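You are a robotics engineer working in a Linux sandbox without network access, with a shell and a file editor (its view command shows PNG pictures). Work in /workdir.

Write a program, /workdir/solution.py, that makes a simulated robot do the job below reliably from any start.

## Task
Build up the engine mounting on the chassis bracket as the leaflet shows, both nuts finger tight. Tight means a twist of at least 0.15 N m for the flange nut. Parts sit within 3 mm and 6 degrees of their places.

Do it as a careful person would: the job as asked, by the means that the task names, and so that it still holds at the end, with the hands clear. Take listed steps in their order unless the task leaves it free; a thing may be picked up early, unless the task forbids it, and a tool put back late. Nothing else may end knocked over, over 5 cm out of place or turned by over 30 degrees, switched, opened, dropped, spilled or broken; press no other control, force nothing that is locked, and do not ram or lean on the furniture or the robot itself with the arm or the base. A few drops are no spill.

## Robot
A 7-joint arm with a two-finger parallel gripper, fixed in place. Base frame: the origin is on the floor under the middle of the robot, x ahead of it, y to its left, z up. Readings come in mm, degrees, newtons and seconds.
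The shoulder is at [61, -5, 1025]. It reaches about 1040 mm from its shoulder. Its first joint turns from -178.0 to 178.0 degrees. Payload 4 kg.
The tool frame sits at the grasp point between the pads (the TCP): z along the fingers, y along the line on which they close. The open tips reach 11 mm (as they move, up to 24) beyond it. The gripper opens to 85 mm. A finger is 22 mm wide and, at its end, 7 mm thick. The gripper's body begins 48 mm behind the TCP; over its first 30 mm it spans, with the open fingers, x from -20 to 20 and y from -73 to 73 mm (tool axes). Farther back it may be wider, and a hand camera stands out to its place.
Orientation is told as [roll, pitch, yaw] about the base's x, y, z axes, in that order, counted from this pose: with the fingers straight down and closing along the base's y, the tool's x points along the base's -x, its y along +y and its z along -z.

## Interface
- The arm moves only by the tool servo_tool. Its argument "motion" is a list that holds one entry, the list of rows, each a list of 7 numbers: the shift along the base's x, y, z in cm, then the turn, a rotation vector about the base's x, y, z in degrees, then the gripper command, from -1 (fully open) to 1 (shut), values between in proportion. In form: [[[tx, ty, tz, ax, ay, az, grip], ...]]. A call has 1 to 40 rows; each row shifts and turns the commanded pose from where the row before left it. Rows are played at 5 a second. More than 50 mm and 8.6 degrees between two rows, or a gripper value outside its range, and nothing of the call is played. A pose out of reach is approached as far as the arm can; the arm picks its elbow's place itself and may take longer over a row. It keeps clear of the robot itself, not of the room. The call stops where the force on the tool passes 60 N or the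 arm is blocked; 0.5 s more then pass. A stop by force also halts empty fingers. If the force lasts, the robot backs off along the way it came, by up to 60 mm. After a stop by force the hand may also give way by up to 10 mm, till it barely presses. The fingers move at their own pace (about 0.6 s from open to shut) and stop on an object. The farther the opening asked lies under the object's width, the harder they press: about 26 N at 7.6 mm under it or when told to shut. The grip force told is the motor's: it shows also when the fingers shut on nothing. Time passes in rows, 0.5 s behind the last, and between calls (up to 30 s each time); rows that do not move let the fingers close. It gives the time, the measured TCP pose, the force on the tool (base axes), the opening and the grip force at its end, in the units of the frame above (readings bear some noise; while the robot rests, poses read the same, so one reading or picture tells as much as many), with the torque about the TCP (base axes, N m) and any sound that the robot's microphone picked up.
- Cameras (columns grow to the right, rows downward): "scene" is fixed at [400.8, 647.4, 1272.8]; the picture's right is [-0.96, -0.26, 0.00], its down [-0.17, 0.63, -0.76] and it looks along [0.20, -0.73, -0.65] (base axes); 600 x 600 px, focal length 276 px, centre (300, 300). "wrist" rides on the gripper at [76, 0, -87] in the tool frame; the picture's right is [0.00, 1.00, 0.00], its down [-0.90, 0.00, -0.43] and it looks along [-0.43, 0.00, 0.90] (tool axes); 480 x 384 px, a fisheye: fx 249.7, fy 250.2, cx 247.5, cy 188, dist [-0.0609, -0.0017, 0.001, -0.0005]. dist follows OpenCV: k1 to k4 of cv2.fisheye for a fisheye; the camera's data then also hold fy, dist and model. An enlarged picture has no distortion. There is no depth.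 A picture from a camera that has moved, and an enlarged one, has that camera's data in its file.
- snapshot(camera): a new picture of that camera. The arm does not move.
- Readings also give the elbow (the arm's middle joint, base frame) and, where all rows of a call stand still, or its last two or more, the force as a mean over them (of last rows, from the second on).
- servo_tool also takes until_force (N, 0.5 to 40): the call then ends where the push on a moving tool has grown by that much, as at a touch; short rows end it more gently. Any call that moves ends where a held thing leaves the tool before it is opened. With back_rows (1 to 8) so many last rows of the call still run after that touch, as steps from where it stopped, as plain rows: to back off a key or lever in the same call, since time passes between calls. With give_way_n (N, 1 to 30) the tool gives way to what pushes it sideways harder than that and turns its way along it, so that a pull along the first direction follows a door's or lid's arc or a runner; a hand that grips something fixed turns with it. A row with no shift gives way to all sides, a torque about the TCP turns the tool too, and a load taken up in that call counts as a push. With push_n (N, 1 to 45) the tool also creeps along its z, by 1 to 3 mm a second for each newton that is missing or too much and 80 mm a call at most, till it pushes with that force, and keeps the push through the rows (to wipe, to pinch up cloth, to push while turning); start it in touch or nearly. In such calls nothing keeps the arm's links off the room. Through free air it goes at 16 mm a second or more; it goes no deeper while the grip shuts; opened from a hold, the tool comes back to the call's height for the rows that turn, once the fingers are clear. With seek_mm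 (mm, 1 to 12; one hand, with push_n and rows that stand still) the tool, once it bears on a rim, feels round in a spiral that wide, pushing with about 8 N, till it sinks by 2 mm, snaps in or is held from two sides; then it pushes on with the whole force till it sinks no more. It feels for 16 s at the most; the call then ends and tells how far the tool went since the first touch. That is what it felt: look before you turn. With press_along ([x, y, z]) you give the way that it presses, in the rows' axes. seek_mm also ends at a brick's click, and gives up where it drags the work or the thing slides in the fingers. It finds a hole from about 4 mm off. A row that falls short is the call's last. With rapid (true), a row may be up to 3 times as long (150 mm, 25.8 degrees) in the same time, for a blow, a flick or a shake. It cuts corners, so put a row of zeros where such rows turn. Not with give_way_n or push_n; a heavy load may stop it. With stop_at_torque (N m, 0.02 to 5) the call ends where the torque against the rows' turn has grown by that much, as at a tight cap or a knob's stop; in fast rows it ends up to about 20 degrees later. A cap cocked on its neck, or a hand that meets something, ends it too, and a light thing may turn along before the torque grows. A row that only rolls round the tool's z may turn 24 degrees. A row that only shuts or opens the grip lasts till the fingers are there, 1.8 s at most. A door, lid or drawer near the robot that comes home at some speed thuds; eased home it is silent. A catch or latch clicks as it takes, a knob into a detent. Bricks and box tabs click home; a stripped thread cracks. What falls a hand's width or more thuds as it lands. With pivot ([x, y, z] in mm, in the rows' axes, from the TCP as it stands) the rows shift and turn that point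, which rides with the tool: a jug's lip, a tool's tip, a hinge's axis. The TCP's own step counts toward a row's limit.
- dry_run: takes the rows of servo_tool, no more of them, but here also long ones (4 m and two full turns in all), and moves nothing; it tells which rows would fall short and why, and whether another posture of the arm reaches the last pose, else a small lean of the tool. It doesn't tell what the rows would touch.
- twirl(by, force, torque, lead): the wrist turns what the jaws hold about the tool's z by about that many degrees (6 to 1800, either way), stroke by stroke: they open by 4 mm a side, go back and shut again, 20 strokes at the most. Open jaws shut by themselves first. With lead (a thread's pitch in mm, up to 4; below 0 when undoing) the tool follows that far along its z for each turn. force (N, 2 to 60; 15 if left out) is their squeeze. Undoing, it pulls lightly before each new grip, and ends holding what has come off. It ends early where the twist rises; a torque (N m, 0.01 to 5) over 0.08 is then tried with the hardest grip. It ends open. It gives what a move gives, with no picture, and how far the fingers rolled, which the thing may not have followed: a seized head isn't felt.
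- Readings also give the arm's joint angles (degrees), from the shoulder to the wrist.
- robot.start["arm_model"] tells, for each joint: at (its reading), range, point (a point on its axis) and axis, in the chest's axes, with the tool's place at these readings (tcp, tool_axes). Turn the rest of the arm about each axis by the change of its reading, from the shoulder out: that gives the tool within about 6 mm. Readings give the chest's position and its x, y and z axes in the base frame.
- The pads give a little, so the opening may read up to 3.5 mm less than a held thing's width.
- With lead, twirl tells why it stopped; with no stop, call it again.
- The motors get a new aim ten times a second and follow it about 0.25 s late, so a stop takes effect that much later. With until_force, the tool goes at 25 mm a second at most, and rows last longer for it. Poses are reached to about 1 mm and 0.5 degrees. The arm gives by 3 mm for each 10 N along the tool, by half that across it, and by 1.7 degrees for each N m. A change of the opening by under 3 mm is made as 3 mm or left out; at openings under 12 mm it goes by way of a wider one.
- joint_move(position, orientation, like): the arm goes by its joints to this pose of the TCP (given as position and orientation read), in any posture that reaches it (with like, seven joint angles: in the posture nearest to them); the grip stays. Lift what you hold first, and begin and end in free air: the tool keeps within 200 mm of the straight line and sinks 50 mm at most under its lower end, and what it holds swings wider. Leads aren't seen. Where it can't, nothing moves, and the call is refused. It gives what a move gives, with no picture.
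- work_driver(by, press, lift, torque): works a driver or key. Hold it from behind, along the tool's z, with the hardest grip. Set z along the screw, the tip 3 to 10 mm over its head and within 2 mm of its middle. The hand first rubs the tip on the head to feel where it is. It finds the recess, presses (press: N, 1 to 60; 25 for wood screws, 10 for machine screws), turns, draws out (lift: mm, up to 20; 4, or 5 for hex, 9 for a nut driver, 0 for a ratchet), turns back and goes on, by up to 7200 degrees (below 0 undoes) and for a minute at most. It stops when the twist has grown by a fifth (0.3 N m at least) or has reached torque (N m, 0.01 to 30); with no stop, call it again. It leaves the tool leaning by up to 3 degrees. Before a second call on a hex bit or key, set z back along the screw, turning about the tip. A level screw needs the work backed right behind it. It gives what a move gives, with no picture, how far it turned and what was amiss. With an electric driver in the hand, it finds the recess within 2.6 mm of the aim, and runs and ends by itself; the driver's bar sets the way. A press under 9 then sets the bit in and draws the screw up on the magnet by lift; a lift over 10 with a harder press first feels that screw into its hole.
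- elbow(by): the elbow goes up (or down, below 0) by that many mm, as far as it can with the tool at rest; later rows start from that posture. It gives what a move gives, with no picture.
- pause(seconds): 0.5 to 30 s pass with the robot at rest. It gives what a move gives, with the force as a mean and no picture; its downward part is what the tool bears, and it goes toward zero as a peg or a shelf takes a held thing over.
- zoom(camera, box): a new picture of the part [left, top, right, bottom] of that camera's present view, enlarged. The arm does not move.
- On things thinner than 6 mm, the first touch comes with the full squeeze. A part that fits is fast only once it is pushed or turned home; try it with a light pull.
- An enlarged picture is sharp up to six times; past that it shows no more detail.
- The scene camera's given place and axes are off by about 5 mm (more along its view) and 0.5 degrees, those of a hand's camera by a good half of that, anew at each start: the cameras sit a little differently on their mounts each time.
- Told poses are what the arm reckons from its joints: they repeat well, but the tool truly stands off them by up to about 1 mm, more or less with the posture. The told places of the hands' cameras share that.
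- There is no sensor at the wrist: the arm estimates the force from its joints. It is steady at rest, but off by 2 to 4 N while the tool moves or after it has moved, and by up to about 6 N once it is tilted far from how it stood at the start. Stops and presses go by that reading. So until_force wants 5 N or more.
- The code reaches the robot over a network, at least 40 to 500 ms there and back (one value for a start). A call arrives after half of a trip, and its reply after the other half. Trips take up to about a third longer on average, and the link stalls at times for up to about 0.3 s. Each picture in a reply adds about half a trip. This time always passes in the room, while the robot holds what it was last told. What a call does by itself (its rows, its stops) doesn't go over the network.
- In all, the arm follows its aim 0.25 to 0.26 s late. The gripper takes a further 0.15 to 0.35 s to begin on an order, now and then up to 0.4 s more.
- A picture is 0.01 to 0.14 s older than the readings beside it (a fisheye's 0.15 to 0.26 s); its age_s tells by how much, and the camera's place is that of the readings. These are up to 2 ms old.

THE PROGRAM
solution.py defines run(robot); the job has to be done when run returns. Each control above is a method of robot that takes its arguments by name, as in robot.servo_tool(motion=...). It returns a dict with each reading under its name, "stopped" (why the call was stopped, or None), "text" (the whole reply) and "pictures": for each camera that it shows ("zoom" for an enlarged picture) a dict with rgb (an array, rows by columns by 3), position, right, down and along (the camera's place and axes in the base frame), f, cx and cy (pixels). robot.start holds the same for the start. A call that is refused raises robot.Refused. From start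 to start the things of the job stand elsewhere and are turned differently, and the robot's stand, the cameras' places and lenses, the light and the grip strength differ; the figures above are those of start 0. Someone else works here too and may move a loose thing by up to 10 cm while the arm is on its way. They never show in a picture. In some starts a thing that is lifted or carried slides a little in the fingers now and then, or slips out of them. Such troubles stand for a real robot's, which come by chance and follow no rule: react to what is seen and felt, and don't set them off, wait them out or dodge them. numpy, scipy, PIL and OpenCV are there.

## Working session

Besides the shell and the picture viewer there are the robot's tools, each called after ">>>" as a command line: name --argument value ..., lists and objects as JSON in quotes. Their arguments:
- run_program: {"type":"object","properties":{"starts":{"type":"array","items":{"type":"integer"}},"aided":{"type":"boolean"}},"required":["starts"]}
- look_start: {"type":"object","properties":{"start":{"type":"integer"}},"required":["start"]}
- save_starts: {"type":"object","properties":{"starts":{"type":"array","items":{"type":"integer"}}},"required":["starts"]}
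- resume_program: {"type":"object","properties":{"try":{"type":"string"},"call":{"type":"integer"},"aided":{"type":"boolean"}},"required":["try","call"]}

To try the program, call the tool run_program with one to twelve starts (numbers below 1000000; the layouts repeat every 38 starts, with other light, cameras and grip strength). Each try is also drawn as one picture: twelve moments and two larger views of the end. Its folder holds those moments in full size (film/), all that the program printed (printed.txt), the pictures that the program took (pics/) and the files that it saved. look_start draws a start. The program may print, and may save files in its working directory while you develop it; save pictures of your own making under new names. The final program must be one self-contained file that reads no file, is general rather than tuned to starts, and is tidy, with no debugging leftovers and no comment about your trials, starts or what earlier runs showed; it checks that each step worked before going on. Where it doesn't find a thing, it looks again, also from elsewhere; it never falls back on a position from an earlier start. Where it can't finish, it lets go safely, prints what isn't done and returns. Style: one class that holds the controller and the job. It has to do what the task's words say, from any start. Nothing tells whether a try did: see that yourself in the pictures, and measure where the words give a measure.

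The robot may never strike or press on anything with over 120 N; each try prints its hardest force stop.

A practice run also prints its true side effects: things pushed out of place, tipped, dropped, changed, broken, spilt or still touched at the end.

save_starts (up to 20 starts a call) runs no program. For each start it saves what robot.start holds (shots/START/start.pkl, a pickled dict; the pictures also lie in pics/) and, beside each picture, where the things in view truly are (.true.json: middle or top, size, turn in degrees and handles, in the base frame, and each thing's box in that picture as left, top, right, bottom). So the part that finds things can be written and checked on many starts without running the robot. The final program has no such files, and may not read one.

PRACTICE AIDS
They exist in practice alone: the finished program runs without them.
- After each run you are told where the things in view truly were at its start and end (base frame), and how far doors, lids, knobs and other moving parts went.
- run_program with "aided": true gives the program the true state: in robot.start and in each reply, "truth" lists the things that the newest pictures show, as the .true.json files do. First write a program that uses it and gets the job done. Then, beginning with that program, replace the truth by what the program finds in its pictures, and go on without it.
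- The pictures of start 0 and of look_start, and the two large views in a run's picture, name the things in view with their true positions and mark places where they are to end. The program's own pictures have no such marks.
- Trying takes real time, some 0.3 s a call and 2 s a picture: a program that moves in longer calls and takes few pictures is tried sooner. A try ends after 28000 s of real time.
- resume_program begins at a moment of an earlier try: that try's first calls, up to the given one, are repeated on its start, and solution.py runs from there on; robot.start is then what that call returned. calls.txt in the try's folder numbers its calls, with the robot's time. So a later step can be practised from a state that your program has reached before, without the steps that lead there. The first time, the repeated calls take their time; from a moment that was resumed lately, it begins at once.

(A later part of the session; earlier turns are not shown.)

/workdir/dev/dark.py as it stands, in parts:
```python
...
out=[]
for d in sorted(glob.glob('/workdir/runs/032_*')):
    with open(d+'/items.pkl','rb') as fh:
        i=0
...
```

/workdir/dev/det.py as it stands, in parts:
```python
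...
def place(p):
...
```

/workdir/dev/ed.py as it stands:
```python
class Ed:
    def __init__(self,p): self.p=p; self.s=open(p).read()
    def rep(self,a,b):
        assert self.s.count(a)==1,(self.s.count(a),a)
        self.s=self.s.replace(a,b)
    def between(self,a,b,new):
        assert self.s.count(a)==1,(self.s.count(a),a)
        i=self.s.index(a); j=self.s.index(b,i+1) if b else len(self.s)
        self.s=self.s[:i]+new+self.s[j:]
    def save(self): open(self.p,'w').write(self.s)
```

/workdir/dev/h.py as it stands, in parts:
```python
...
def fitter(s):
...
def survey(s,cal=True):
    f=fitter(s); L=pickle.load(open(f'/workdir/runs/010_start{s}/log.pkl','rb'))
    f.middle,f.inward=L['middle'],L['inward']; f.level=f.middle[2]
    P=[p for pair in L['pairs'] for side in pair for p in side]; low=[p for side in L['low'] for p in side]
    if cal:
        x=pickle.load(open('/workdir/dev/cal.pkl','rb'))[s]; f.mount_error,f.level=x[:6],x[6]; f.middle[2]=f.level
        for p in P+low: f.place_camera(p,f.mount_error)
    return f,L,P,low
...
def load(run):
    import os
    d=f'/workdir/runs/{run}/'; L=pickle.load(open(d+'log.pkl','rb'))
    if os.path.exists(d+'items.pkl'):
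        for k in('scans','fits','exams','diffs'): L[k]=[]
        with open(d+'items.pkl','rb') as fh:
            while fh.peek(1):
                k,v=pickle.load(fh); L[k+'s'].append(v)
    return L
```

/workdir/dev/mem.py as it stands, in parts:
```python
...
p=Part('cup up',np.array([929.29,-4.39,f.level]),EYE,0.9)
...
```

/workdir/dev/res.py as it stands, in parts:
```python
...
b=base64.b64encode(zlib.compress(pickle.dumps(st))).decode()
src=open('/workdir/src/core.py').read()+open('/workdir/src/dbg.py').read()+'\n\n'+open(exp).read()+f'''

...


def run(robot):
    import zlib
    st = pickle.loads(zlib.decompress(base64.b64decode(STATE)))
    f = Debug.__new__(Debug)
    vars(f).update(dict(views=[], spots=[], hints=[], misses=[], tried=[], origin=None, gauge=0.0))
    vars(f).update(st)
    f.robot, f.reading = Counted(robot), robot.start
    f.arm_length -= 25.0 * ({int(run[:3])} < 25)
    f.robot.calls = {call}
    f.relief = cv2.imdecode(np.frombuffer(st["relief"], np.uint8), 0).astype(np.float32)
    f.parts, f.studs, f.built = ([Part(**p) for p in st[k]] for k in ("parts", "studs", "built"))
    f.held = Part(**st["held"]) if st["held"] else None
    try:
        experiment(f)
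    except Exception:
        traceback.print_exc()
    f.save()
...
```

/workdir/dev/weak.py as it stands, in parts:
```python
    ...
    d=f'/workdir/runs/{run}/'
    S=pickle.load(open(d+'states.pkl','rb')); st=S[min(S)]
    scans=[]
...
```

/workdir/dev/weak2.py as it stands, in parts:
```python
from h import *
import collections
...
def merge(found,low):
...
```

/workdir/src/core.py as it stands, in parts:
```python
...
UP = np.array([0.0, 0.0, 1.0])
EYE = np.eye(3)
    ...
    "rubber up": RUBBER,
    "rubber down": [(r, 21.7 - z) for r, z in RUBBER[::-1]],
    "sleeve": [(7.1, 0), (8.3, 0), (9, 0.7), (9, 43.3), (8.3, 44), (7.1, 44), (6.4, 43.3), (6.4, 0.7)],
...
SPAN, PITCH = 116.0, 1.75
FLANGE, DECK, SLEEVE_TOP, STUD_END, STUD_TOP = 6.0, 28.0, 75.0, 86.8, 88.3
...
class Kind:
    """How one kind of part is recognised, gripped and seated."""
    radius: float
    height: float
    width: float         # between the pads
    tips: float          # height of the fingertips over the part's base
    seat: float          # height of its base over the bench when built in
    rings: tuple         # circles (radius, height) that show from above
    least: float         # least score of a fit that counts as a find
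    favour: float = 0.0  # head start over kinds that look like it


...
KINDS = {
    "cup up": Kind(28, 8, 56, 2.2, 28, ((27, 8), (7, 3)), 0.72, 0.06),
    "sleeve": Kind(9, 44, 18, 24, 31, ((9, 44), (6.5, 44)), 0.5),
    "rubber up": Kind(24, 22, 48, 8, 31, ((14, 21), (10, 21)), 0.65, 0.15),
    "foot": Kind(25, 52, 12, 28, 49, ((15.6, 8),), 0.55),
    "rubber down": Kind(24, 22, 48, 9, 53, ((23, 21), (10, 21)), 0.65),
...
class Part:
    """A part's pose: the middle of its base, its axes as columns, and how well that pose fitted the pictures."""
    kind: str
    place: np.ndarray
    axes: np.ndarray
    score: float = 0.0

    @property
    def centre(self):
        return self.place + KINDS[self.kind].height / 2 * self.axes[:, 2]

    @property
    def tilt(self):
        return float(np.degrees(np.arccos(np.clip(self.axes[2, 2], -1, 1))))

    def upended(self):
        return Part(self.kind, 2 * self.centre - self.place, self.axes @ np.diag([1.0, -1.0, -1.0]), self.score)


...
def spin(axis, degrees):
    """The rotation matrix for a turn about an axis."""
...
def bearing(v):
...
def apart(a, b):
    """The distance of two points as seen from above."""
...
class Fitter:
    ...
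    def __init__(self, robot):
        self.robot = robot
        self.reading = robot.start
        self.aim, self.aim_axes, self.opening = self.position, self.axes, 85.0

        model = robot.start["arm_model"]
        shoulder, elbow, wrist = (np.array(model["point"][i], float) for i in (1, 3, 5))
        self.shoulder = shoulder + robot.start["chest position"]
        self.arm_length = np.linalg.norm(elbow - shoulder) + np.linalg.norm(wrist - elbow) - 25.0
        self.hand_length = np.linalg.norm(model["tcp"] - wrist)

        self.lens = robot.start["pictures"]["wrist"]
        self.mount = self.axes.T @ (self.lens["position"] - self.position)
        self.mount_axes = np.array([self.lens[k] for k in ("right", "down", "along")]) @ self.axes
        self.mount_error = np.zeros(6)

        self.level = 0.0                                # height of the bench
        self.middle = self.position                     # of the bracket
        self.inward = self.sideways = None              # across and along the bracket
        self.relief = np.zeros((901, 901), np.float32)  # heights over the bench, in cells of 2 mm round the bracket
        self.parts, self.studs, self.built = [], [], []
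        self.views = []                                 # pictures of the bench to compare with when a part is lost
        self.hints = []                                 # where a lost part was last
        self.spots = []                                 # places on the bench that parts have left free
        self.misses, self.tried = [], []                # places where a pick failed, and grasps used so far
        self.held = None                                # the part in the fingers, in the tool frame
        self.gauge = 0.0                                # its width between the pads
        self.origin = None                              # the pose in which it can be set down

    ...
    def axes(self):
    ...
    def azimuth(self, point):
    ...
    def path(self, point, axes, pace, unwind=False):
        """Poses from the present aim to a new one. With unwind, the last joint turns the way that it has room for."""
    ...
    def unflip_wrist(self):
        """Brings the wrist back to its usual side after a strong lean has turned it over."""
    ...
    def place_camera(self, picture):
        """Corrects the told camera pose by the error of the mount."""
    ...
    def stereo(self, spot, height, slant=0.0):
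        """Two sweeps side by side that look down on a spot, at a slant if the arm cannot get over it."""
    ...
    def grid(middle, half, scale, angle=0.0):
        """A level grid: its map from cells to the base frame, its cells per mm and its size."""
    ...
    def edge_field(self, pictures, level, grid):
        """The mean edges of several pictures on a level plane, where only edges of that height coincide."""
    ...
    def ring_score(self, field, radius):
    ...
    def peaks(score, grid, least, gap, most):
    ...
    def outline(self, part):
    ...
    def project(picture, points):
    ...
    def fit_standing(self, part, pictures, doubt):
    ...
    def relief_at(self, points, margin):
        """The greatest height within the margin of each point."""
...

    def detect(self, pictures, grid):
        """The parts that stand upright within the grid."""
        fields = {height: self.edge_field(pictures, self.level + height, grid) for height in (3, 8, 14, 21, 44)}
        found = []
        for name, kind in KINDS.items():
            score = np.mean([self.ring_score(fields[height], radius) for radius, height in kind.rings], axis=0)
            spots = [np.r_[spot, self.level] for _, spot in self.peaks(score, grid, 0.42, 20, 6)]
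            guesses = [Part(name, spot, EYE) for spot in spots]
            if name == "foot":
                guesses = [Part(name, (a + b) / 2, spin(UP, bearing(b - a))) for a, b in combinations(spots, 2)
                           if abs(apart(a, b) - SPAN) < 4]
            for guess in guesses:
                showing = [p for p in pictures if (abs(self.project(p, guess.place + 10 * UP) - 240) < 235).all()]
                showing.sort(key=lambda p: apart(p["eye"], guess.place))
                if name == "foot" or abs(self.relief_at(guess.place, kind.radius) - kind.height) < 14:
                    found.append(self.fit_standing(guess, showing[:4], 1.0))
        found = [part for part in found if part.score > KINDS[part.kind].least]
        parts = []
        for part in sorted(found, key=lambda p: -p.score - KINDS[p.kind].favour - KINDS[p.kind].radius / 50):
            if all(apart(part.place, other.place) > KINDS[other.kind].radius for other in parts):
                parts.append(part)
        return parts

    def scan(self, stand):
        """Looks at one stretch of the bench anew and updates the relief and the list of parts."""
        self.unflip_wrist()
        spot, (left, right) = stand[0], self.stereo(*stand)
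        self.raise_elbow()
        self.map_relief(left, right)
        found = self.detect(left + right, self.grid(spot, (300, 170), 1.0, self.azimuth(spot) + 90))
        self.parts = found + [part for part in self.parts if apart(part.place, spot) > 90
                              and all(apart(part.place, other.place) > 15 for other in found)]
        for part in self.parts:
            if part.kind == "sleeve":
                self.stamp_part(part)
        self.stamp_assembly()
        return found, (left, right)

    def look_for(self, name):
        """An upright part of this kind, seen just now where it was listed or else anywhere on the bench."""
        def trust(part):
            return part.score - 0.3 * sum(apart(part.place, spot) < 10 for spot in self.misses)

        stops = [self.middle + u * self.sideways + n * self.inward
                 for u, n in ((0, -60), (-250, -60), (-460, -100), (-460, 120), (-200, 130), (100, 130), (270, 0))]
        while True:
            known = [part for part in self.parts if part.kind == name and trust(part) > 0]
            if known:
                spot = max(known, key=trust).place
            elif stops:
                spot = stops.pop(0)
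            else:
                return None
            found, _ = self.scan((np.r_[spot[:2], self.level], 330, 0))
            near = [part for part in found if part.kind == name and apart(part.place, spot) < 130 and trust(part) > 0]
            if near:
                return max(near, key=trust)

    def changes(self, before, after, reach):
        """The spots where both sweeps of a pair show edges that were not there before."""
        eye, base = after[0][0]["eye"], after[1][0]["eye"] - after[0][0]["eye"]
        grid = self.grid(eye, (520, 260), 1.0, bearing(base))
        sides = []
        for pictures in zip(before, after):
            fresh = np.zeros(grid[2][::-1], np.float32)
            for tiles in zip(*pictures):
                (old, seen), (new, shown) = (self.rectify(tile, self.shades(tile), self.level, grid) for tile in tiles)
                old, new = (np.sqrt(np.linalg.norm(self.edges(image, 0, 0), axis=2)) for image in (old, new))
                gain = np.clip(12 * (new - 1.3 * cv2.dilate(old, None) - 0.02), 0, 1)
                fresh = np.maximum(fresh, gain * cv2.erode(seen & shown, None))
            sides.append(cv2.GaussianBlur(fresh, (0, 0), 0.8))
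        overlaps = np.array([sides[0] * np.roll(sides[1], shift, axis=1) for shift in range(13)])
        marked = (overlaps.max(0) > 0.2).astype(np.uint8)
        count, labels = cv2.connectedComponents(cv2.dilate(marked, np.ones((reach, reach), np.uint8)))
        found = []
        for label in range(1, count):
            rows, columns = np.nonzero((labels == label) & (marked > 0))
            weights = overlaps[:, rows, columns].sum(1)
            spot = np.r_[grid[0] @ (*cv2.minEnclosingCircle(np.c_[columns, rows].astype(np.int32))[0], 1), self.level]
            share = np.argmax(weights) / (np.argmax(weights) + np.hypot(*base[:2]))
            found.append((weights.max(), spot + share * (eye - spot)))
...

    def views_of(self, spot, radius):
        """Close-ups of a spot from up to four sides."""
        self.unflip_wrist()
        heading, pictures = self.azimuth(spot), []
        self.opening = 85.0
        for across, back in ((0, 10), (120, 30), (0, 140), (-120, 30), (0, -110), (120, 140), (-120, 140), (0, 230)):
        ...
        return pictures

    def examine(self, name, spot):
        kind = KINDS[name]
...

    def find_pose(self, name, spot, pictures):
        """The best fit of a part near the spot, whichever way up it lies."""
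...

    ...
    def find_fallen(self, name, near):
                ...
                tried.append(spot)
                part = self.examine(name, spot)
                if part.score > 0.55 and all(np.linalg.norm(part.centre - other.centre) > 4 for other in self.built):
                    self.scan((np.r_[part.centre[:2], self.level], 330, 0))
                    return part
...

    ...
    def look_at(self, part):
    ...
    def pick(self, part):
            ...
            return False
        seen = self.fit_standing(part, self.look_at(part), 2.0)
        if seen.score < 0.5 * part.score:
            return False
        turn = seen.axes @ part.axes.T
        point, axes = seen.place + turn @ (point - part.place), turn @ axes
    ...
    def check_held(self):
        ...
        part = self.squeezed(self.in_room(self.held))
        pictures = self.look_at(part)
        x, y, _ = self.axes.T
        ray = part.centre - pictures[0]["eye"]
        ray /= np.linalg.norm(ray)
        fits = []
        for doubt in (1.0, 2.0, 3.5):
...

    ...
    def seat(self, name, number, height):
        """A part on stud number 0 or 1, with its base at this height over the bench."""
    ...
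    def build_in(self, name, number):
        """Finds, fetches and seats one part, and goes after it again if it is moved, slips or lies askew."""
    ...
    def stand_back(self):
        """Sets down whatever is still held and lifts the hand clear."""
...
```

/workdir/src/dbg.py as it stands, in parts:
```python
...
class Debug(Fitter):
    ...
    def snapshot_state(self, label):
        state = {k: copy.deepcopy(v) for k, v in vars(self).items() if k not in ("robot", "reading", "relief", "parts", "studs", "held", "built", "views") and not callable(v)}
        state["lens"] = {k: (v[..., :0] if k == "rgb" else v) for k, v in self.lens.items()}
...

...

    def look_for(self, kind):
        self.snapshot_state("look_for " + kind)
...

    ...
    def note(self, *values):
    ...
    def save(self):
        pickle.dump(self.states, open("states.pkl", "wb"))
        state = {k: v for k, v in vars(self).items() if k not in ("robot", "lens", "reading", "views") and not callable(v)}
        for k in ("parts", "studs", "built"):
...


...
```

View /tmp/m.png

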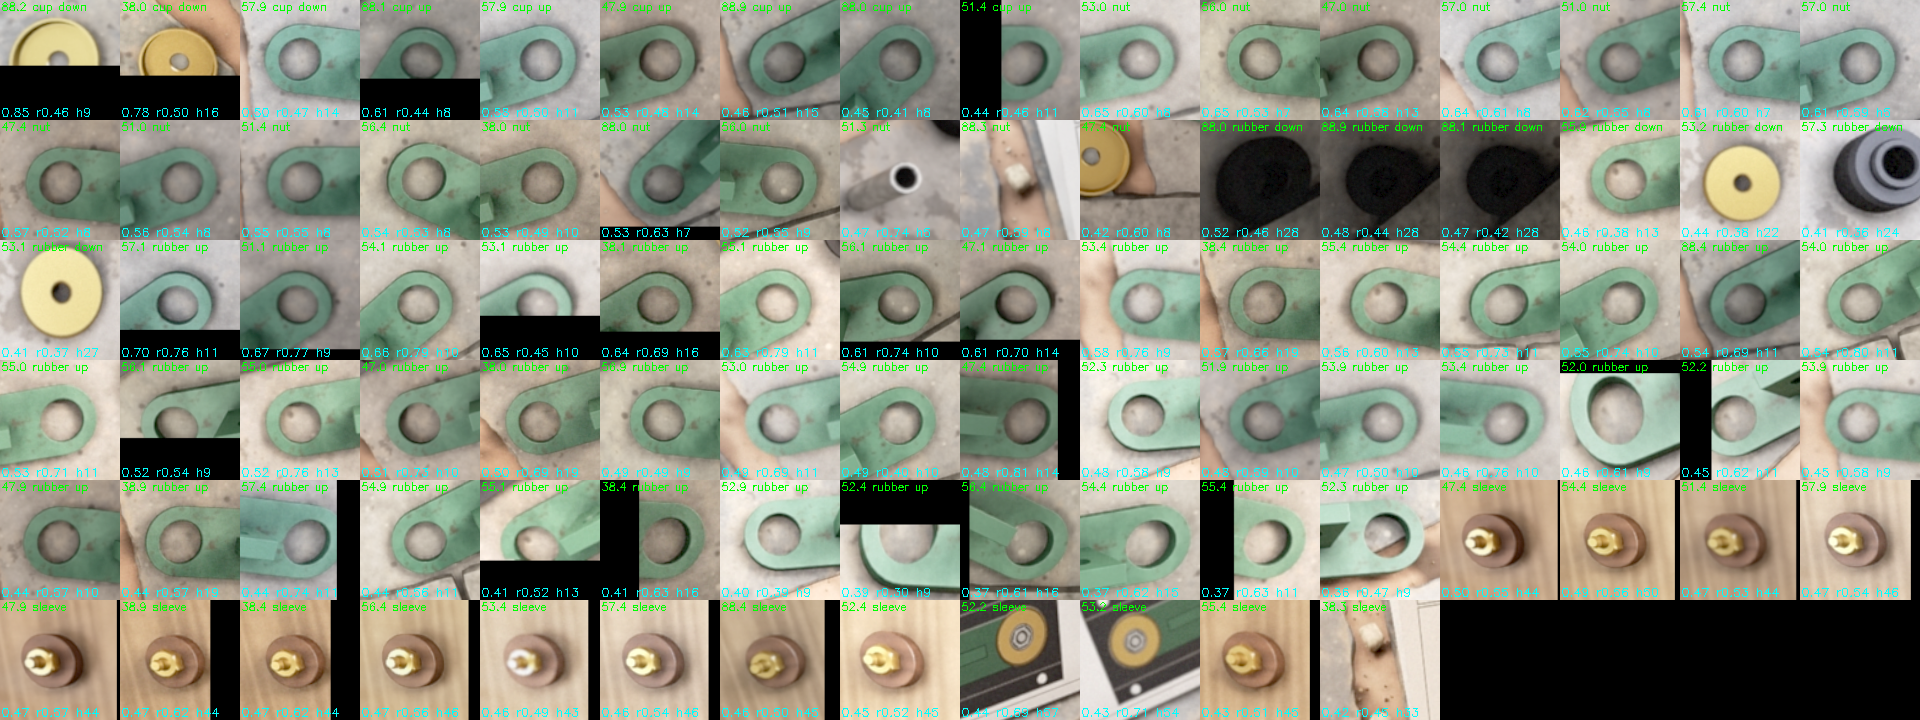

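```bash
cd /workdir/dev && cat > /tmp/a.py <<'E'
exec(open('/workdir/dev/weak2.py').read().split("ims=[]")[0].replace("from h import *","import sys; sys.path.insert(0,'/workdir/dev')\nfrom h import *"))
truth={}
for run,j,m,s,n,found in D:
    if j==9: truth[run]=[x[0] for x in merge([(Part(**a),b,c,d) for a,b,c,d in found if b>0.42],0)]
truth['032_start88'].append(Part('rubber down',np.array([677.6,-84,719.5]),EYE))
R=collections.defaultdict(list)
for run,j,m,s,n,found in D:
    for t in truth[run]:
        sc=collections.defaultdict(float)
        for a,b,c,d in found:
            if apart(a['place'],t.place)<8: sc[a['kind']]=max(sc[a['kind']],a['score'])
        if sc[t.kind]>0.4:
            for k,v in sc.items():
                if k!=t.kind: R[t.kind,k].append((round(v/sc[t.kind],2),round(sc[t.kind],2)))
for k,v in sorted(R.items()): print(k,len(v),sorted(v)[::-1][:8])
E
python /tmp/a.py
```

```text
('cup down', 'cup up') 70 [(0.89, 0.97), (0.89, 0.97), (0.89, 0.97), (0.88, 0.94), (0.87, 0.97), (0.86, 0.97), (0.86, 0.97), (0.86, 0.95)]
('cup down', 'nut') 62 [(0.45, 0.93), (0.41, 0.96), (0.41, 0.94), (0.41, 0.94), (0.41, 0.92), (0.39, 0.97), (0.39, 0.96), (0.38, 0.97)]
('cup down', 'rubber down') 19 [(0.51, 0.96), (0.5, 0.94), (0.48, 0.94), (0.47, 0.97), (0.45, 0.97), (0.45, 0.97), (0.45, 0.95), (0.44, 0.97)]
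('cup up', 'cup down') 68 [(1.06, 0.79), (1.04, 0.85), (1.04, 0.82), (1.04, 0.81), (1.03, 0.86), (1.03, 0.84), (1.03, 0.83), (1.03, 0.82)]
('cup up', 'nut') 26 [(0.45, 0.84), (0.42, 0.88), (0.42, 0.85), (0.41, 0.86), (0.4, 0.9), (0.4, 0.89), (0.4, 0.86), (0.39, 0.9)]
('cup up', 'rubber down') 23 [(0.75, 0.84), (0.72, 0.87), (0.71, 0.87), (0.68, 0.89), (0.68, 0.85), (0.67, 0.87), (0.67, 0.86), (0.67, 0.86)]
('nut', 'cup down') 39 [(0.71, 0.69), (0.66, 0.75), (0.66, 0.67), (0.66, 0.65), (0.65, 0.71), (0.63, 0.62), (0.62, 0.72), (0.62, 0.67)]
('nut', 'cup up') 36 [(0.58, 0.69), (0.55, 0.65), (0.5, 0.75), (0.49, 0.78), (0.49, 0.72), (0.48, 0.85), (0.47, 0.67), (0.46, 0.62)]
('nut', 'rubber down') 39 [(0.46, 0.76), (0.46, 0.62), (0.44, 0.78), (0.43, 0.69), (0.42, 0.69), (0.41, 0.75), (0.39, 0.72), (0.37, 0.73)]
('nut', 'rubber up') 26 [(0.48, 0.76), (0.47, 0.69), (0.45, 0.78), (0.42, 0.73), (0.42, 0.69), (0.41, 0.77), (0.4, 0.79), (0.4, 0.78)]
('rubber down', 'cup down') 2 [(0.81, 0.81), (0.81, 0.81)]
('rubber down', 'cup up') 2 [(0.85, 0.81), (0.85, 0.81)]
('rubber down', 'nut') 19 [(0.67, 0.9), (0.61, 0.87), (0.54, 0.88), (0.53, 0.9), (0.51, 0.88), (0.51, 0.86), (0.48, 0.78), (0.47, 0.83)]
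('rubber down', 'rubber up') 48 [(0.71, 0.79), (0.7, 0.93), (0.7, 0.9), (0.7, 0.88), (0.7, 0.86), (0.7, 0.83), (0.7, 0.82), (0.7, 0.82)]
('rubber up', 'cup down') 7 [(0.83, 0.81), (0.79, 0.85), (0.77, 0.83), (0.73, 0.81), (0.72, 0.82), (0.64, 0.82), (0.62, 0.81)]
('rubber up', 'cup up') 4 [(0.82, 0.85), (0.76, 0.82), (0.76, 0.81), (0.69, 0.81)]
('rubber up', 'nut') 48 [(0.85, 0.85), (0.83, 0.78), (0.77, 0.86), (0.76, 0.83), (0.76, 0.77), (0.75, 0.78), (0.74, 0.86), (0.74, 0.81)]
('rubber up', 'rubber down') 73 [(1.15, 0.74), (1.1, 0.85), (1.09, 0.8), (1.09, 0.78), (1.08, 0.82), (1.08, 0.82), (1.08, 0.81), (1.08, 0.75)]
```

```bash
cd /workdir && python - <<'E'
import sys; sys.path.insert(0,'/workdir/dev')
from ed import Ed
e=Ed('/workdir/src/core.py')
e.rep('''    least: float         # least score of a fit that counts as a find
    favour: float = 0.0  # head start over kinds that look like it
''','''    least: float         # least rank of a fit that counts as a sure find
    favour: float = 1.0  # factor on the score that sets it ahead of kinds that look like it
''')
e.rep('((27, 8), (7, 3)), 0.72, 0.06)','((27, 8), (7, 3)), 0.75, 1.09)')
e.rep('((14, 21), (10, 21)), 0.65, 0.15)','((14, 21), (10, 21)), 0.72, 1.27)')
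e.rep('((15.6, 8),), 0.55)','((15.6, 8),), 0.72, 1.3)')
e.rep('''    def upended(self):
''','''    @property
    def rank(self):
        return self.score * KINDS[self.kind].favour

    def covers(self, point):
        """Whether the point lies within the upright part, as seen from above."""
        along = np.clip((point - self.place) @ self.axes[:, 0], -SPAN / 2, SPAN / 2) * (self.kind == "foot")
        return apart(self.place + along * self.axes[:, 0], point) < KINDS[self.kind].radius

    def upended(self):
''')
e.rep('''        self.views = []                                 # pictures''','''        self.doubts = []                                # finds that need a closer look
        self.views = []                                 # pictures''')
e.between('''    def detect(self, pictures, grid):''','''    def scan(self, stand):''','''    def detect(self, pictures, grid):
        """The parts that stand upright within the grid. Finds that fit poorly, or not the relief, join the doubts."""
        fields = {height: self.edge_field(pictures, self.level + height, grid) for height in (3, 8, 14, 21, 44)}
        found = []
        for name, kind in KINDS.items():
            score = np.mean([self.ring_score(fields[height], radius) for radius, height in kind.rings], axis=0)
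            spots = [np.r_[spot, self.level] for _, spot in self.peaks(score, grid, 0.35, 20, 6)]
            guesses = [Part(name, spot, EYE) for spot in spots]
            if name == "foot":
                guesses = [Part(name, (a + b) / 2, spin(UP, bearing(b - a))) for a, b in combinations(spots, 2)
                           if abs(apart(a, b) - SPAN) < 4]
            for guess in guesses:
                showing = [p for p in pictures if (abs(self.project(p, guess.place + 10 * UP) - 240) < 235).all()]
                showing.sort(key=lambda p: apart(p["eye"], guess.place))
                part = self.fit_standing(guess, showing[:4], 1.0)
                stands_out = name == "foot" or abs(self.relief_at(guess.place, kind.radius) - kind.height) < 14
                (found if stands_out and part.rank > kind.least else self.doubts).append(part)
        parts = []
        for part in sorted(found, key=lambda p: -p.rank - KINDS[p.kind].radius / 50):
            if not any(other.covers(part.place) for other in parts):
                parts.append(part)
        return parts

''')
e.rep('''        while True:
            known = [part for part in self.parts if part.kind == name and trust(part) > 0]''','''        self.doubts = []
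        while True:
            known = [part for part in self.parts if part.kind == name and trust(part) > 0]''')
e.rep('''            else:
                return None
            found, _ = self.scan''','''            else:
                return self.look_closer([part for part in self.doubts if part.kind == name and trust(part) > 0])
            found, _ = self.scan''')
e.rep('''    def changes(self, before, after, reach):''','''    def look_closer(self, doubts):
        """The first of these doubtful finds that close-ups from several sides bear out."""
        for _ in range(4):
            doubts = [part for part in doubts if part.score > 0.33 and self.plausible(part)
                      and not any(other.covers(part.place) and other.rank > part.rank for other in self.parts)]
            if not doubts:
                break
            part = max(doubts, key=lambda doubt: doubt.score)
            doubts = [other for other in doubts if apart(other.place, part.place) > 15]
            pictures = self.views_of(part.kind, part.centre)
            seen = max((self.fit_standing(Part(name, part.place, part.axes), pictures, 2.0) for name in KINDS),
                       key=lambda found: found.rank)
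            if seen.kind == part.kind and seen.score > 0.45:
                self.scan((seen.place, 330, 0))
                return seen
        return None

    def plausible(self, part):
        """Whether the part lies neither inside the bench or the bracket nor where one is built in."""
        bracket = self.seat("foot", 0, 0)
        x, y, z = ((self.outline(part) - bracket.place) @ bracket.axes).T
        return ((z > DECK * ((abs(x) < 95) & (abs(y) < 35)) - 8).all()
                and all(np.linalg.norm(part.centre - other.centre) > 4 for other in self.built))

    def changes(self, before, after, reach):''')
e.rep('''    def views_of(self, spot, radius):
        """Close-ups of a spot from up to four sides."""
        self.unflip_wrist()
        heading, pictures = self.azimuth(spot), []
''','''    def views_of(self, name, spot):
        """Close-ups of a part at a spot, from up to four sides."""
        self.unflip_wrist()
        heading, pictures = self.azimuth(spot), []
        radius = 110 if name == "foot" else np.hypot(KINDS[name].radius, KINDS[name].height / 2) + 25
''')
e.between('''    def examine(self, name, spot):''','''    def find_pose(''','')
e.rep('''                part = self.examine(name, spot)
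                if part.score > 0.55 and all(np.linalg.norm(part.centre - other.centre) > 4 for other in self.built):
''','''                pictures = self.views_of(name, spot)
                part = self.find_pose(name, spot, pictures) if pictures else None
                if part and part.score > 0.55 and self.plausible(part):
''')
e.save()
e=Ed('/workdir/src/dbg.py')
e.rep('''    def look_for(self, kind):''','''    def look_closer(self, doubts):
        self.note("FAIL doubts", len(doubts), *[(p.place[:2].round().tolist(), round(p.score, 2)) for p in doubts if p.score > 0.33])
        return super().look_closer(doubts)

    def look_for(self, kind):''')
e.rep('''for k, v in vars(self).items() if k not in ("robot", "reading", "relief", "parts",''','''for k, v in vars(self).items() if k not in ("robot", "doubts", "reading", "relief", "parts",''')
e.rep('''if k not in ("robot", "lens", "reading", "views") and''','''if k not in ("robot", "doubts", "lens", "reading", "views") and''')
e.save()
E
sed -i 's/dict(views=\[\], spots/dict(views=[], doubts=[], spots/' dev/res.py; grep -n "examine" src/*.py exp/*.py dev/mem.py; cat dev/mem.py; grep STATE runs/032_start88/printed.txt | tail -16 | head -6; cat exp/b2.py; cat exp/build_lib.py
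```

```text
from h import *
import resource,os
def peak(label):
L=pickle.load(open('/workdir/runs/030_start50/log.pkl','rb'))
scans=L['scans'][:6]; st=L['state']; del L
import gc; gc.collect()
f=fitter(12)
for k,v in st.items():
    if k in('parts','studs','built'): setattr(f,k,[Part(**p) for p in v])
    elif k!='held': setattr(f,k,v)
f.built=[];f.tried=[]
peak('base')
pics=[p for pair in scans[:5] for s in pair for p in s]
f.calibrate(pics); peak('calibrate')
f.best_bracket(pics[:6],f.middle); peak('bracket')
f.relief[:]=0
t=time.time()
for n in (2,3,4,1,0,5): f.map_relief(*scans[n])
peak('relief %.1f'%(time.time()-t)); np.save('/tmp/relief_%s.npy'%sys.argv[1],f.relief)
f.parts=f.detect(pics,f.grid(f.middle,(540,300),1.0,bearing(f.sideways))); peak('detect')
p=Part('cup up',np.array([929.29,-4.39,f.level]),EYE,0.9)
t=time.time(); r=f.plan_grasp(p); peak('plan %.1f'%(time.time()-t)); print(r and (r[0],r[1],r[2][2,0],r[4:]))
f.changes(scans[0],scans[0],13); peak('changes')
print(len(f.hand_points(56,72)),len(f.hand_points(56)),len(f.hand_points(72)), [ (w,fingertip(w)-30) for w in (12,21,56,64,72)])
a,b=np.load('/tmp/relief_old.npy'),np.load('/tmp/relief_new.npy'); print('diff',np.mean(abs(a-b)>3),np.mean(abs(a-b)>10),np.mean(a>5.5),np.mean(b>5.5))
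f.relief[:]=b; o=f.outline(p); f.stamp(o,-2,6); f.stamp_assembly()
for leans in [None]:
    plans=list(f.grasps(p,(16,9),(None,)))
    c,pt,ax,bd=(np.array(x) for x in list(zip(*plans))[:4]); bd=pt[:,None]+bd@ax.transpose(0,2,1)
    rooms,rises=f.room(bd),f.headroom(bd)
    ceil=f.ceiling(pt,ax)-pt[:,2]
    for i in np.nonzero(f.reachable(pt,ax)&(rooms>=-2))[0]:
        if plans[i][5]==16 and ceil[i]>40: print(round(wrap(f.heading(ax[i])-f.azimuth(pt[i]))),round(np.degrees(np.arcsin(ax[i][2,0]))),'room',rooms[i],'rise',round(rises[i]),'ceil',round(ceil[i]))
im=np.hstack([cv2.applyColorMap(np.clip(x[250:750,250:750]*1.5,0,255).astype(np.uint8),cv2.COLORMAP_TURBO) for x in (a,b)]); cv2.imwrite('/tmp/m.png',im)
i=[i for i in range(len(plans)) if abs(wrap(f.heading(ax[i])-f.azimuth(pt[i])))<5 and round(np.degrees(np.arcsin(ax[i][2,0])))==40 and plans[i][5]==16][0]
h=bd[i][:,2]-f.level; r=f.relief_at(bd[i],0); bad=h<=np.where(r<5.5,-1,r)
print(np.c_[plans[i][3][bad],bd[i][bad][:,:2]-p.place[:2],h[bad],r[bad]].round(1))
c=f.cells(p.place); print(f.relief[c[0]-24:c[0]+25:2,c[1]-24:c[1]+25:2].round().astype(int))
print('----')
for i in range(len(plans)):
    tw=round(wrap(f.heading(ax[i])-f.azimuth(pt[i]))); ln=round(np.degrees(np.arcsin(ax[i][2,0])))
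    if plans[i][5]==9 and -60<=tw<=-20 and ln>=33:
        h=bd[i][:,2]-f.level; r=f.relief_at(bd[i],0); bad=h<=np.where(r<5.5,-1,r)
        print(tw,ln,'room',rooms[i],'rise',round(rises[i]),'ceil',round(ceil[i]),f.reachable(pt[i],ax[i]),np.c_[plans[i][3][bad],bd[i][bad][:,:2]-p.place[:2],h[bad],r[bad]].round()[:2].tolist())
print(f.arm_length,f.hand_length,f.shoulder)
c=f.cells(p.place); im=cv2.applyColorMap(np.clip(f.relief[c[0]-100:c[0]+100,c[1]-150:c[1]+50]*1.5,0,255).astype(np.uint8),cv2.COLORMAP_TURBO); cv2.imwrite('/tmp/m.png',cv2.resize(im,None,fx=3,fy=3,interpolation=0))
[543] STATE 350 look_for foot
[576] STATE 371 before put_on foot
[620] STATE 402 look_for rubber down
[648] STATE 420 before put_on rubber down
[685] STATE 445 look_for rubber down
[828] STATE 550 look_for rubber down


def experiment(f):
    build(f, [("rubber down", 0, (12, -14, 100)), ("rubber down", 1, (-30, -30, 105)), ("cup down", 0, (-14, -14, 100)), ("cup down", 1, (25, -32, 105)), ("nut", 0, (8, -8, 100)), ("nut", 1, (-35, -20, 110))])
def build(f, steps):
    stands = [(f.middle + a * f.sideways + b * f.inward, 370, slant) for a, b, slant in ((-20, -50, 0), (-190, -50, 0), (-190, 150, 22), (90, 150, 22), (150, -50, 0))]
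    f.views = [(s, f.stereo(*s)) for s in stands]
    real = f.put_on
    for name, number, drop in steps:
        todo = [drop] if drop else []

        def put_on(n):
            if todo:
                u, v, h = todo.pop()
                f.note("TRIAL", name, number, u, v, h)
                f.travel(*f.holding_pose(f.seat(name, number, h).place + u * f.sideways + v * f.inward, f.stud_heading()))
                f.snapshot_state("before drop")
                f.jaws(f.width + 25)
            return real(n)
        f.put_on = put_on
        try:
            f.build_in(name, number)
            f.summary.append(f"ok {name} {number}")
        except Stuck as e:
            f.note("FAIL", str(e))
            break
    f.stand_back()
    print(" " * 2500)
    print(f.summary)
```

```bash
cd /workdir && cat > dev/sanity.py <<'E'
from h import *
for run in sys.argv[1:]:
    d=f'/workdir/runs/{run}/'
    S=pickle.load(open(d+'states.pkl','rb')); st=S[min(S)]
    scans=[]
    with open(d+'items.pkl','rb') as fh:
        while len(scans)<6:
            k,v=pickle.load(fh)
            if k=='scan': scans.append(v)
    f=fitter(0); vars(f).update({k:v for k,v in st.items() if k in('level','middle','inward','sideways','mount_error')})
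    f.relief=cv2.imdecode(np.frombuffer(st["relief"],np.uint8),0).astype(np.float32)
    f.studs=[Part(**p) for p in st['studs']]
    show=lambda ps:" ".join(f"{p.kind.replace(' ','_')}({(p.place-f.middle)@f.sideways:.0f},{(p.place-f.middle)@f.inward:.0f}){p.score:.2f}" for p in ps)
    P=[f.place_camera(p) for s in scans[:5] for side in s for p in side]
    t=time.time(); f.parts=f.detect(P,f.grid(f.middle,(540,300),1.0,bearing(f.sideways)))
    print(run,len(f.parts),f'{time.time()-t:.1f}s',show(f.parts))
    t=time.time(); spot=f.middle-190*f.sideways-50*f.inward
    r=f.detect(sum(scans[1],[]),f.grid(spot,(300,170),1.0,f.azimuth(spot)+90)); print('   scan',f'{time.time()-t:.1f}s',show(r))
    print('   doubts',len(f.doubts),show([p for p in f.doubts if p.score>0.33 and f.plausible(p) and not any(o.covers(p.place) and o.rank>p.rank for o in f.parts)]))
E
cd dev; export OMP_NUM_THREADS=1; (python sanity.py 032_start{38,47,51,52,53} > /tmp/s1 & python sanity.py 032_start{54,55,56,57,88} > /tmp/s2; wait); cat /tmp/s1 /tmp/s2
```

```text
032_start38 12 10.5s foot(13,-119)0.85 cup_down(-247,-4)0.96 cup_up(-136,-128)0.87 cup_down(257,16)0.95 rubber_up(-161,6)0.81 rubber_up(174,-36)0.79 cup_up(155,-152)0.83 rubber_down(233,-132)0.85 nut(1,100)0.77 nut(-285,61)0.77 sleeve(-354,88)0.79 sleeve(-103,151)0.76
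   scan 5.1s rubber_up(-162,5)0.84 cup_up(-136,-128)0.89 cup_down(-247,-4)0.97 rubber_up(-49,-127)0.64 nut(-285,61)0.80 sleeve(-103,151)0.80 nut(1,100)0.68
   doubts 45 cup_up(-262,-117)0.59 sleeve(353,-65)0.47 sleeve(347,-138)0.39 sleeve(-157,218)0.41 rubber_up(362,-63)0.37 rubber_up(-260,-115)0.49 rubber_down(-260,-115)0.79 rubber_down(365,-64)0.38 nut(371,-67)0.46 nut(366,-147)0.37 cup_up(-262,-116)0.64 sleeve(-15,86)0.50 sleeve(-256,-110)0.44 rubber_up(-260,-115)0.57 rubber_down(-260,-115)0.82 cup_down(-262,-115)0.54 nut(-97,168)0.37 nut(-264,-117)0.47
032_start47 13 10.5s foot(15,-108)0.87 rubber_up(213,30)0.85 rubber_up(-18,135)0.83 cup_up(-225,82)0.90 cup_down(-148,-37)0.97 cup_down(255,-35)0.96 cup_up(152,-148)0.86 rubber_down(-235,-45)0.92 rubber_down(262,-123)0.89 nut(-156,-157)0.73 sleeve(-114,111)0.78 nut(234,202)0.66 sleeve(-225,142)0.71
   scan 5.1s cup_up(-225,82)0.90 cup_down(-148,-37)0.97 rubber_up(-17,135)0.80 rubber_down(-235,-45)0.93 rubber_up(-49,-115)0.61 nut(-156,-157)0.78 sleeve(-114,111)0.79
   doubts 39 sleeve(-152,256)0.43 sleeve(365,-57)0.47 sleeve(-219,256)0.39 rubber_up(376,-55)0.36 nut(385,-59)0.51 nut(382,-139)0.34 nut(-109,124)0.42
032_start51 13 11.0s foot(2,-125)0.86 cup_down(-187,11)0.97 rubber_up(142,-118)0.82 rubber_up(-215,137)0.82 cup_up(-293,30)0.88 cup_up(-21,137)0.86 cup_down(220,-11)0.93 rubber_down(-210,-140)0.82 rubber_down(242,-165)0.81 nut(146,144)0.75 nut(-101,158)0.68 sleeve(-144,82)0.61 sleeve(-115,-171)0.60
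   scan 5.2s cup_down(-186,11)0.97 cup_up(-293,30)0.89 rubber_up(-215,134)0.78 cup_up(-21,138)0.81 rubber_down(-210,-140)0.86 rubber_up(-61,-120)0.67 nut(-100,158)0.67 sleeve(-144,82)0.73 sleeve(-115,-170)0.56
   doubts 37 sleeve(-147,225)0.43 sleeve(348,-147)0.33 sleeve(-214,226)0.40 rubber_up(367,-75)0.33 nut(369,-157)0.40 sleeve(-106,141)0.42
032_start52 13 10.9s foot(-16,131)0.81 rubber_up(-194,103)0.82 cup_down(-195,-49)0.95 cup_down(248,-45)0.93 cup_up(-132,-159)0.85 rubber_up(177,154)0.78 cup_up(237,51)0.81 rubber_down(-210,-142)0.86 rubber_down(240,-132)0.83 nut(140,86)0.82 nut(-299,41)0.75 sleeve(-128,37)0.67 sleeve(-213,24)0.64
   scan 5.0s foot(-16,131)0.85 rubber_up(-194,102)0.81 cup_up(-133,-159)0.87 cup_down(-194,-49)0.94 rubber_down(-210,-142)0.88 nut(-299,41)0.77 sleeve(-128,37)0.60 sleeve(-213,23)0.59
   doubts 42 sleeve(-159,228)0.40 sleeve(-225,224)0.37 nut(375,-148)0.34
032_start53 12 11.2s foot(24,-138)0.84 rubber_up(-315,37)0.84 rubber_up(163,-146)0.82 cup_down(234,-12)0.93 cup_up(158,97)0.84 cup_up(-138,-142)0.84 rubber_down(245,-136)0.90 rubber_down(-253,-107)0.88 nut(-165,16)0.77 sleeve(-238,131)0.74 sleeve(-26,92)0.68 nut(212,210)0.61
   scan 5.1s rubber_up(-316,37)0.85 cup_up(-139,-142)0.86 rubber_down(-253,-107)0.90 rubber_up(-40,-138)0.65 nut(-165,16)0.78 sleeve(-25,93)0.68
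   doubts 46 cup_up(-232,-10)0.82 sleeve(-152,221)0.41 sleeve(-219,222)0.38 cup_down(-232,-10)0.96 cup_up(-232,-10)0.80 rubber_down(-228,-15)0.41 cup_down(-232,-10)0.97 nut(66,-55)0.42
032_start54 13 10.8s foot(-46,-147)0.87 rubber_up(-143,-55)0.87 rubber_up(164,-10)0.84 cup_up(-99,121)0.88 cup_down(-244,-32)0.94 cup_down(258,-18)0.94 cup_up(149,-143)0.83 rubber_down(-191,-140)0.88 rubber_down(248,-103)0.84 nut(-249,141)0.72 nut(236,115)0.71 sleeve(30,99)0.72 sleeve(-161,44)0.65
   scan 4.4s rubber_up(-143,-55)0.85 cup_up(-99,121)0.87 cup_down(-244,-32)0.95 rubber_down(-191,-140)0.88 rubber_up(-107,-135)0.66 sleeve(30,99)0.76 sleeve(-161,44)0.65
   doubts 40 sleeve(-158,222)0.41 sleeve(351,-135)0.34 sleeve(-225,220)0.38 rubber_up(367,-61)0.34 nut(372,-143)0.40 nut(444,259)0.35 foot(-173,-105)0.36 nut(-157,53)0.34 nut(50,114)0.38
032_start55 13 10.8s foot(-15,-109)0.84 rubber_up(-151,-96)0.81 cup_down(-256,9)0.94 cup_up(130,-109)0.85 cup_down(248,-36)0.92 cup_up(-190,118)0.81 rubber_up(185,125)0.75 rubber_down(-255,-62)0.89 rubber_down(248,-140)0.81 nut(-340,87)0.75 nut(249,147)0.64 sleeve(-128,34)0.63 sleeve(-174,-20)0.62
   scan 5.0s foot(-15,-109)0.86 cup_down(-256,9)0.95 rubber_up(-151,-96)0.80 cup_up(-191,118)0.79 rubber_down(-255,-62)0.90 sleeve(-174,-20)0.65 sleeve(-128,34)0.64
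   doubts 41 sleeve(-147,224)0.41 sleeve(-214,225)0.37 rubber_up(365,-77)0.34 nut(367,-160)0.39
032_start56 13 11.1s foot(-33,-128)0.87 rubber_up(-168,-98)0.87 rubber_up(261,40)0.85 cup_down(-170,10)0.97 cup_down(257,-46)0.95 cup_up(150,-116)0.86 cup_up(-302,83)0.86 rubber_down(253,-126)0.88 rubber_down(-259,-137)0.87 nut(-45,108)0.80 nut(-252,154)0.74 sleeve(-215,71)0.74 sleeve(157,134)0.70
   scan 5.0s foot(-33,-128)0.89 rubber_up(-168,-98)0.86 cup_down(-170,10)0.97 rubber_down(-260,-136)0.90 nut(-45,108)0.79 sleeve(-215,71)0.71
   doubts 41 sleeve(-150,230)0.41 sleeve(-216,231)0.38 sleeve(346,-144)0.36 nut(367,-154)0.36 sleeve(-58,95)0.41 nut(-216,82)0.40 nut(68,-46)0.40
032_start57 13 10.7s foot(11,-122)0.88 cup_up(-155,21)0.92 rubber_up(-223,96)0.84 cup_up(158,-69)0.89 cup_down(235,20)0.96 rubber_up(127,111)0.82 cup_down(-243,-48)0.96 rubber_down(255,-116)0.87 rubber_down(-252,-134)0.86 nut(-48,104)0.82 nut(-341,84)0.73 sleeve(-105,143)0.71 sleeve(-137,-79)0.68
   scan 6.1s cup_up(-155,21)0.91 rubber_up(-223,96)0.83 cup_down(-244,-48)0.97 rubber_up(-52,-125)0.70 rubber_down(-252,-135)0.87 nut(-48,103)0.73 sleeve(-105,143)0.77 sleeve(-137,-79)0.63
   doubts 40 sleeve(-152,225)0.41 sleeve(357,-67)0.47 sleeve(-220,225)0.37 rubber_up(365,-65)0.38 nut(375,-69)0.50 nut(370,-149)0.38 sleeve(-61,91)0.41 foot(-167,111)0.34 nut(-99,160)0.38
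032_start88 12 10.6s foot(10,-133)0.87 rubber_up(-155,-118)0.84 cup_down(-215,-27)0.97 cup_down(229,-32)0.92 cup_up(83,137)0.83 rubber_up(-159,142)0.77 cup_up(-369,67)0.81 rubber_down(225,-157)0.83 nut(-277,64)0.79 nut(249,102)0.71 sleeve(142,-51)0.76 sleeve(-13,99)0.75
   scan 5.1s rubber_up(-156,-118)0.83 cup_down(-215,-27)0.97 rubber_up(-159,142)0.76 nut(-277,64)0.82 sleeve(-12,99)0.65
   doubts 46 sleeve(350,-133)0.36 sleeve(-166,237)0.42 rubber_up(368,-59)0.36 foot(-104,-119)0.35 rubber_down(-242,-166)0.48 rubber_down(368,-59)0.36 nut(369,-141)0.39 nut(375,-61)0.44 cup_up(-244,-168)0.46 rubber_down(-241,-165)0.47 cup_down(-245,-167)0.47
```

```bash
cd /workdir/dev && cat > /tmp/a.py <<'E'
exec(open('/workdir/dev/weak2.py').read().split("ims=[]")[0].replace("from h import *","import sys; sys.path.insert(0,'/workdir/dev')\nfrom h import *"))
import glob
R=collections.defaultdict(list)
for run,j,m,s,n,found in D:
    if j==9:
        for p,ring,rel,im in merge([(Part(**a),b,c,d) for a,b,c,d in found if b>0.42],0): R[p.kind].append(round(float(rel-KINDS[p.kind].height)))
for k,v in R.items(): print(k,sorted(v))
f=fitter(0); R=collections.defaultdict(list)
for d in sorted(glob.glob('/workdir/runs/032_*')):
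    with open(d+'/items.pkl','rb') as fh:
        while fh.peek(1):
            k,v=pickle.load(fh)
            if k=='fit' and v[0]['kind'][:3] in('cup','rub') and len(v[4])==0 and len(v[3])==2 and v[3][0][0]==2 and v[1]['score']>0.2:
                p=Part(**v[0]); a=f.fit_standing(p,v[2],2.0); b=f.fit_standing(p.upended(),v[2],2.0)
                R[p.kind].append((round(b.score/a.score,2),round(a.score,2)))
for k,v in R.items(): print(k,sorted(v)[::-1])
E
python /tmp/a.py
```

```text
cup down [-2, 0, 0, 0, 1, 1, 1, 2, 2, 2, 2, 2, 3, 3, 3, 3, 3, 5, 5]
cup up [0, 0, 0, 0, 1, 1, 2, 2, 2, 2, 3, 5, 6, 6, 7, 7, 7, 8, 8, 9]
rubber up [-1, -1, 0, 0, 1, 1, 1, 1, 2, 2, 2, 2, 2, 3, 3, 3, 4, 5, 6, 8]
rubber down [-1, 0, 1, 1, 1, 2, 2, 2, 3, 3, 4, 6, 6, 7, 7, 7, 7, 12]
nut [-4, -1, 0, 1, 1, 1, 1, 1, 2, 2, 2, 2, 2, 2, 2, 2, 2, 3, 4, 4]
sleeve [-1, -1, -1, 1, 1, 1, 1, 1, 1, 1, 1, 1, 1, 1, 3, 3, 4, 4, 6, 8]
cup up [(0.9, 0.94), (0.89, 0.97), (0.83, 0.97), (0.77, 0.95), (0.7, 0.87), (0.68, 0.92), (0.68, 0.89), (0.67, 0.87), (0.66, 0.92), (0.66, 0.91), (0.65, 0.93), (0.65, 0.92), (0.64, 0.93), (0.64, 0.93), (0.63, 0.89), (0.62, 0.94), (0.62, 0.93), (0.62, 0.92), (0.61, 0.9), (0.61, 0.9), (0.6, 0.91), (0.58, 0.91)]
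rubber up [(0.85, 0.86), (0.83, 0.85), (0.82, 0.89), (0.78, 0.84), (0.71, 0.87), (0.7, 0.88), (0.68, 0.9), (0.68, 0.88), (0.68, 0.88), (0.67, 0.89), (0.67, 0.87), (0.67, 0.84), (0.65, 0.8), (0.62, 0.88), (0.61, 0.91), (0.61, 0.87), (0.6, 0.85), (0.6, 0.84), (0.59, 0.86), (0.59, 0.85), (0.56, 0.88)]
rubber down [(0.82, 0.51), (0.62, 0.7), (0.57, 0.86), (0.57, 0.85), (0.57, 0.84), (0.56, 0.8), (0.56, 0.71), (0.55, 0.88), (0.54, 0.84), (0.54, 0.84), (0.53, 0.82), (0.52, 0.82), (0.52, 0.81), (0.52, 0.76), (0.51, 0.77), (0.5, 0.81), (0.49, 0.83), (0.48, 0.8), (0.47, 0.85), (0.47, 0.81), (0.47, 0.79), (0.46, 0.83)]
cup down [(0.48, 0.94), (0.47, 0.97), (0.45, 0.96), (0.44, 0.96), (0.44, 0.91), (0.44, 0.9), (0.43, 0.94), (0.42, 0.96), (0.42, 0.95), (0.42, 0.94), (0.42, 0.92), (0.42, 0.9), (0.4, 0.96), (0.4, 0.93), (0.39, 0.9), (0.38, 0.94), (0.38, 0.94), (0.38, 0.87), (0.35, 0.97), (0.35, 0.92)]
```

```bash
cd /workdir && python - <<'E'
import sys; sys.path.insert(0,'/workdir/dev')
from ed import Ed
e=Ed('/workdir/src/core.py')
e.rep('''                stands_out = name == "foot" or abs(self.relief_at(guess.place, kind.radius) - kind.height) < 14
                (found if stands_out and part.rank > kind.least else self.doubts).append(part)
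        parts = []
        for part in sorted(found, key=lambda p: -p.rank - KINDS[p.kind].radius / 50):
            if not any(other.covers(part.place) for other in parts):
                parts.append(part)
        return parts
''','''                self.doubts.append(part)
                excess = self.relief_at(guess.place, kind.radius) - kind.height
                if part.rank > kind.least and (name == "foot" or -8 < excess < 14):
                    found.append(part)
        parts, feet = [], [part for part in self.parts if part.kind == "foot"]
        for part in sorted(found, key=lambda p: -p.rank - KINDS[p.kind].radius / 50):
            if not any(other.covers(part.place) for other in parts + feet * (part.kind != "foot")):
                parts.append(part)
        return parts
''')
e.rep('''"""The parts that stand upright within the grid. Finds that fit poorly, or not the relief, join the doubts."""''','''"""The parts that surely stand upright within the grid. All fits, also the poor ones, join the candidates."""''')
e.s=e.s.replace('self.doubts = []                                # finds that need a closer look','self.candidates = []                            # all fits of the present search').replace('self.doubts','self.candidates')
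e.rep('''return self.look_closer([part for part in self.candidates if part.kind == name and trust(part) > 0])''','''return self.look_closer([part for part in self.candidates if part.kind == name and trust(part) > 0.1])''')
e.between('''    def look_closer(self, doubts):''','''    def plausible(''','''    def look_closer(self, doubtful):
        """The first of these doubtful finds that close-ups from several sides bear out."""
        doubtful = [part for part in doubtful if part.score > 0.33 and self.plausible(part)
                    and not any(other.covers(part.place) and other.rank > 1.1 * part.rank for other in self.parts)]
        for _ in range(4):
            if not doubtful:
                break
            part = max(doubtful, key=lambda found: found.score)
            doubtful = [other for other in doubtful if apart(other.place, part.place) > 15]
            pictures = self.views_of(part.kind, part.centre)
            seen = max((self.fit_standing(Part(name, part.place, part.axes), pictures, 2.0) for name in KINDS),
                       key=lambda found: found.score)
            if seen.kind == part.kind and seen.score > 0.45:
                self.scan((seen.place, 330, 0))
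                return seen
        return None

''')
e.rep('''        seen = self.fit_standing(part, self.look_at(part), 2.0)
        if seen.score < 0.5 * part.score:
            return False
''','''        pictures = self.look_at(part)
        seen = self.fit_standing(part, pictures, 2.0)
        if seen.score < max(0.5 * part.score, 0.8 * self.fit_standing(part.upended(), pictures, 2.0).score):
            return False
''')
e.rep('((27, 8), (7, 3)), 0.75, 1.09)','((27, 8), (7, 3)), 0.75, 1.08)')
e.save()
E
sed -i 's/"doubts"/"candidates"/g' src/dbg.py; sed -i 's/doubts=\[\]/candidates=[]/' dev/res.py; sed -i 's/f\.doubts/f.candidates/g' dev/sanity.py
cat > exp/rest.py <<'E'


def experiment(f):
    stands = [(f.middle + a * f.sideways + b * f.inward, 370, slant) for a, b, slant in ((-20, -50, 0), (-190, -50, 0), (-190, 150, 22), (90, 150, 22), (150, -50, 0))]
    f.views = [(s, f.stereo(*s)) for s in stands]
    steps = [(name, number) for name in KINDS for number in range(1 if name == "foot" else 2)]
    try:
        for step in steps[len(f.built):][:2]:
            f.build_in(*step)
            f.summary.append(f"ok {step}")
    except Stuck as e:
        f.note("FAIL", str(e))
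    f.stand_back()
    print(" " * 2500)
    print(f.summary)
E
awk 'length>120' src/core.py; (cd dev; python sanity.py 032_start57) && python dev/res.py 032_start88 445 exp/rest.py
```

```text
032_start57 13 9.7s foot(11,-122)0.88 cup_up(-155,21)0.92 rubber_up(-223,96)0.84 cup_up(158,-69)0.89 cup_down(235,20)0.96 rubber_up(127,111)0.82 cup_down(-243,-48)0.96 rubber_down(255,-116)0.87 rubber_down(-252,-134)0.86 nut(-48,104)0.82 nut(-341,84)0.73 sleeve(-105,143)0.71 sleeve(-137,-79)0.68
   scan 4.4s cup_up(-155,21)0.91 rubber_up(-223,96)0.83 cup_down(-244,-48)0.97 rubber_down(-252,-135)0.87 nut(-48,103)0.73 sleeve(-105,143)0.77 sleeve(-137,-79)0.63
   doubts 74 cup_up(-155,21)0.92 cup_up(158,-69)0.89 sleeve(-105,143)0.71 sleeve(-137,-79)0.68 sleeve(-152,225)0.41 sleeve(357,-67)0.47 sleeve(-220,225)0.37 rubber_up(127,111)0.82 rubber_up(-223,96)0.84 rubber_up(365,-65)0.38 foot(11,-122)0.88 rubber_down(255,-116)0.87 rubber_down(-252,-134)0.86 cup_down(235,20)0.96 cup_down(-243,-48)0.96 nut(-48,104)0.82 nut(-341,84)0.73 nut(375,-69)0.50 nut(370,-149)0.38 sleeve(-105,143)0.77 sleeve(-61,91)0.41 foot(-167,111)0.34 rubber_down(-252,-135)0.87 cup_down(-244,-48)0.97 nut(-99,160)0.38
```

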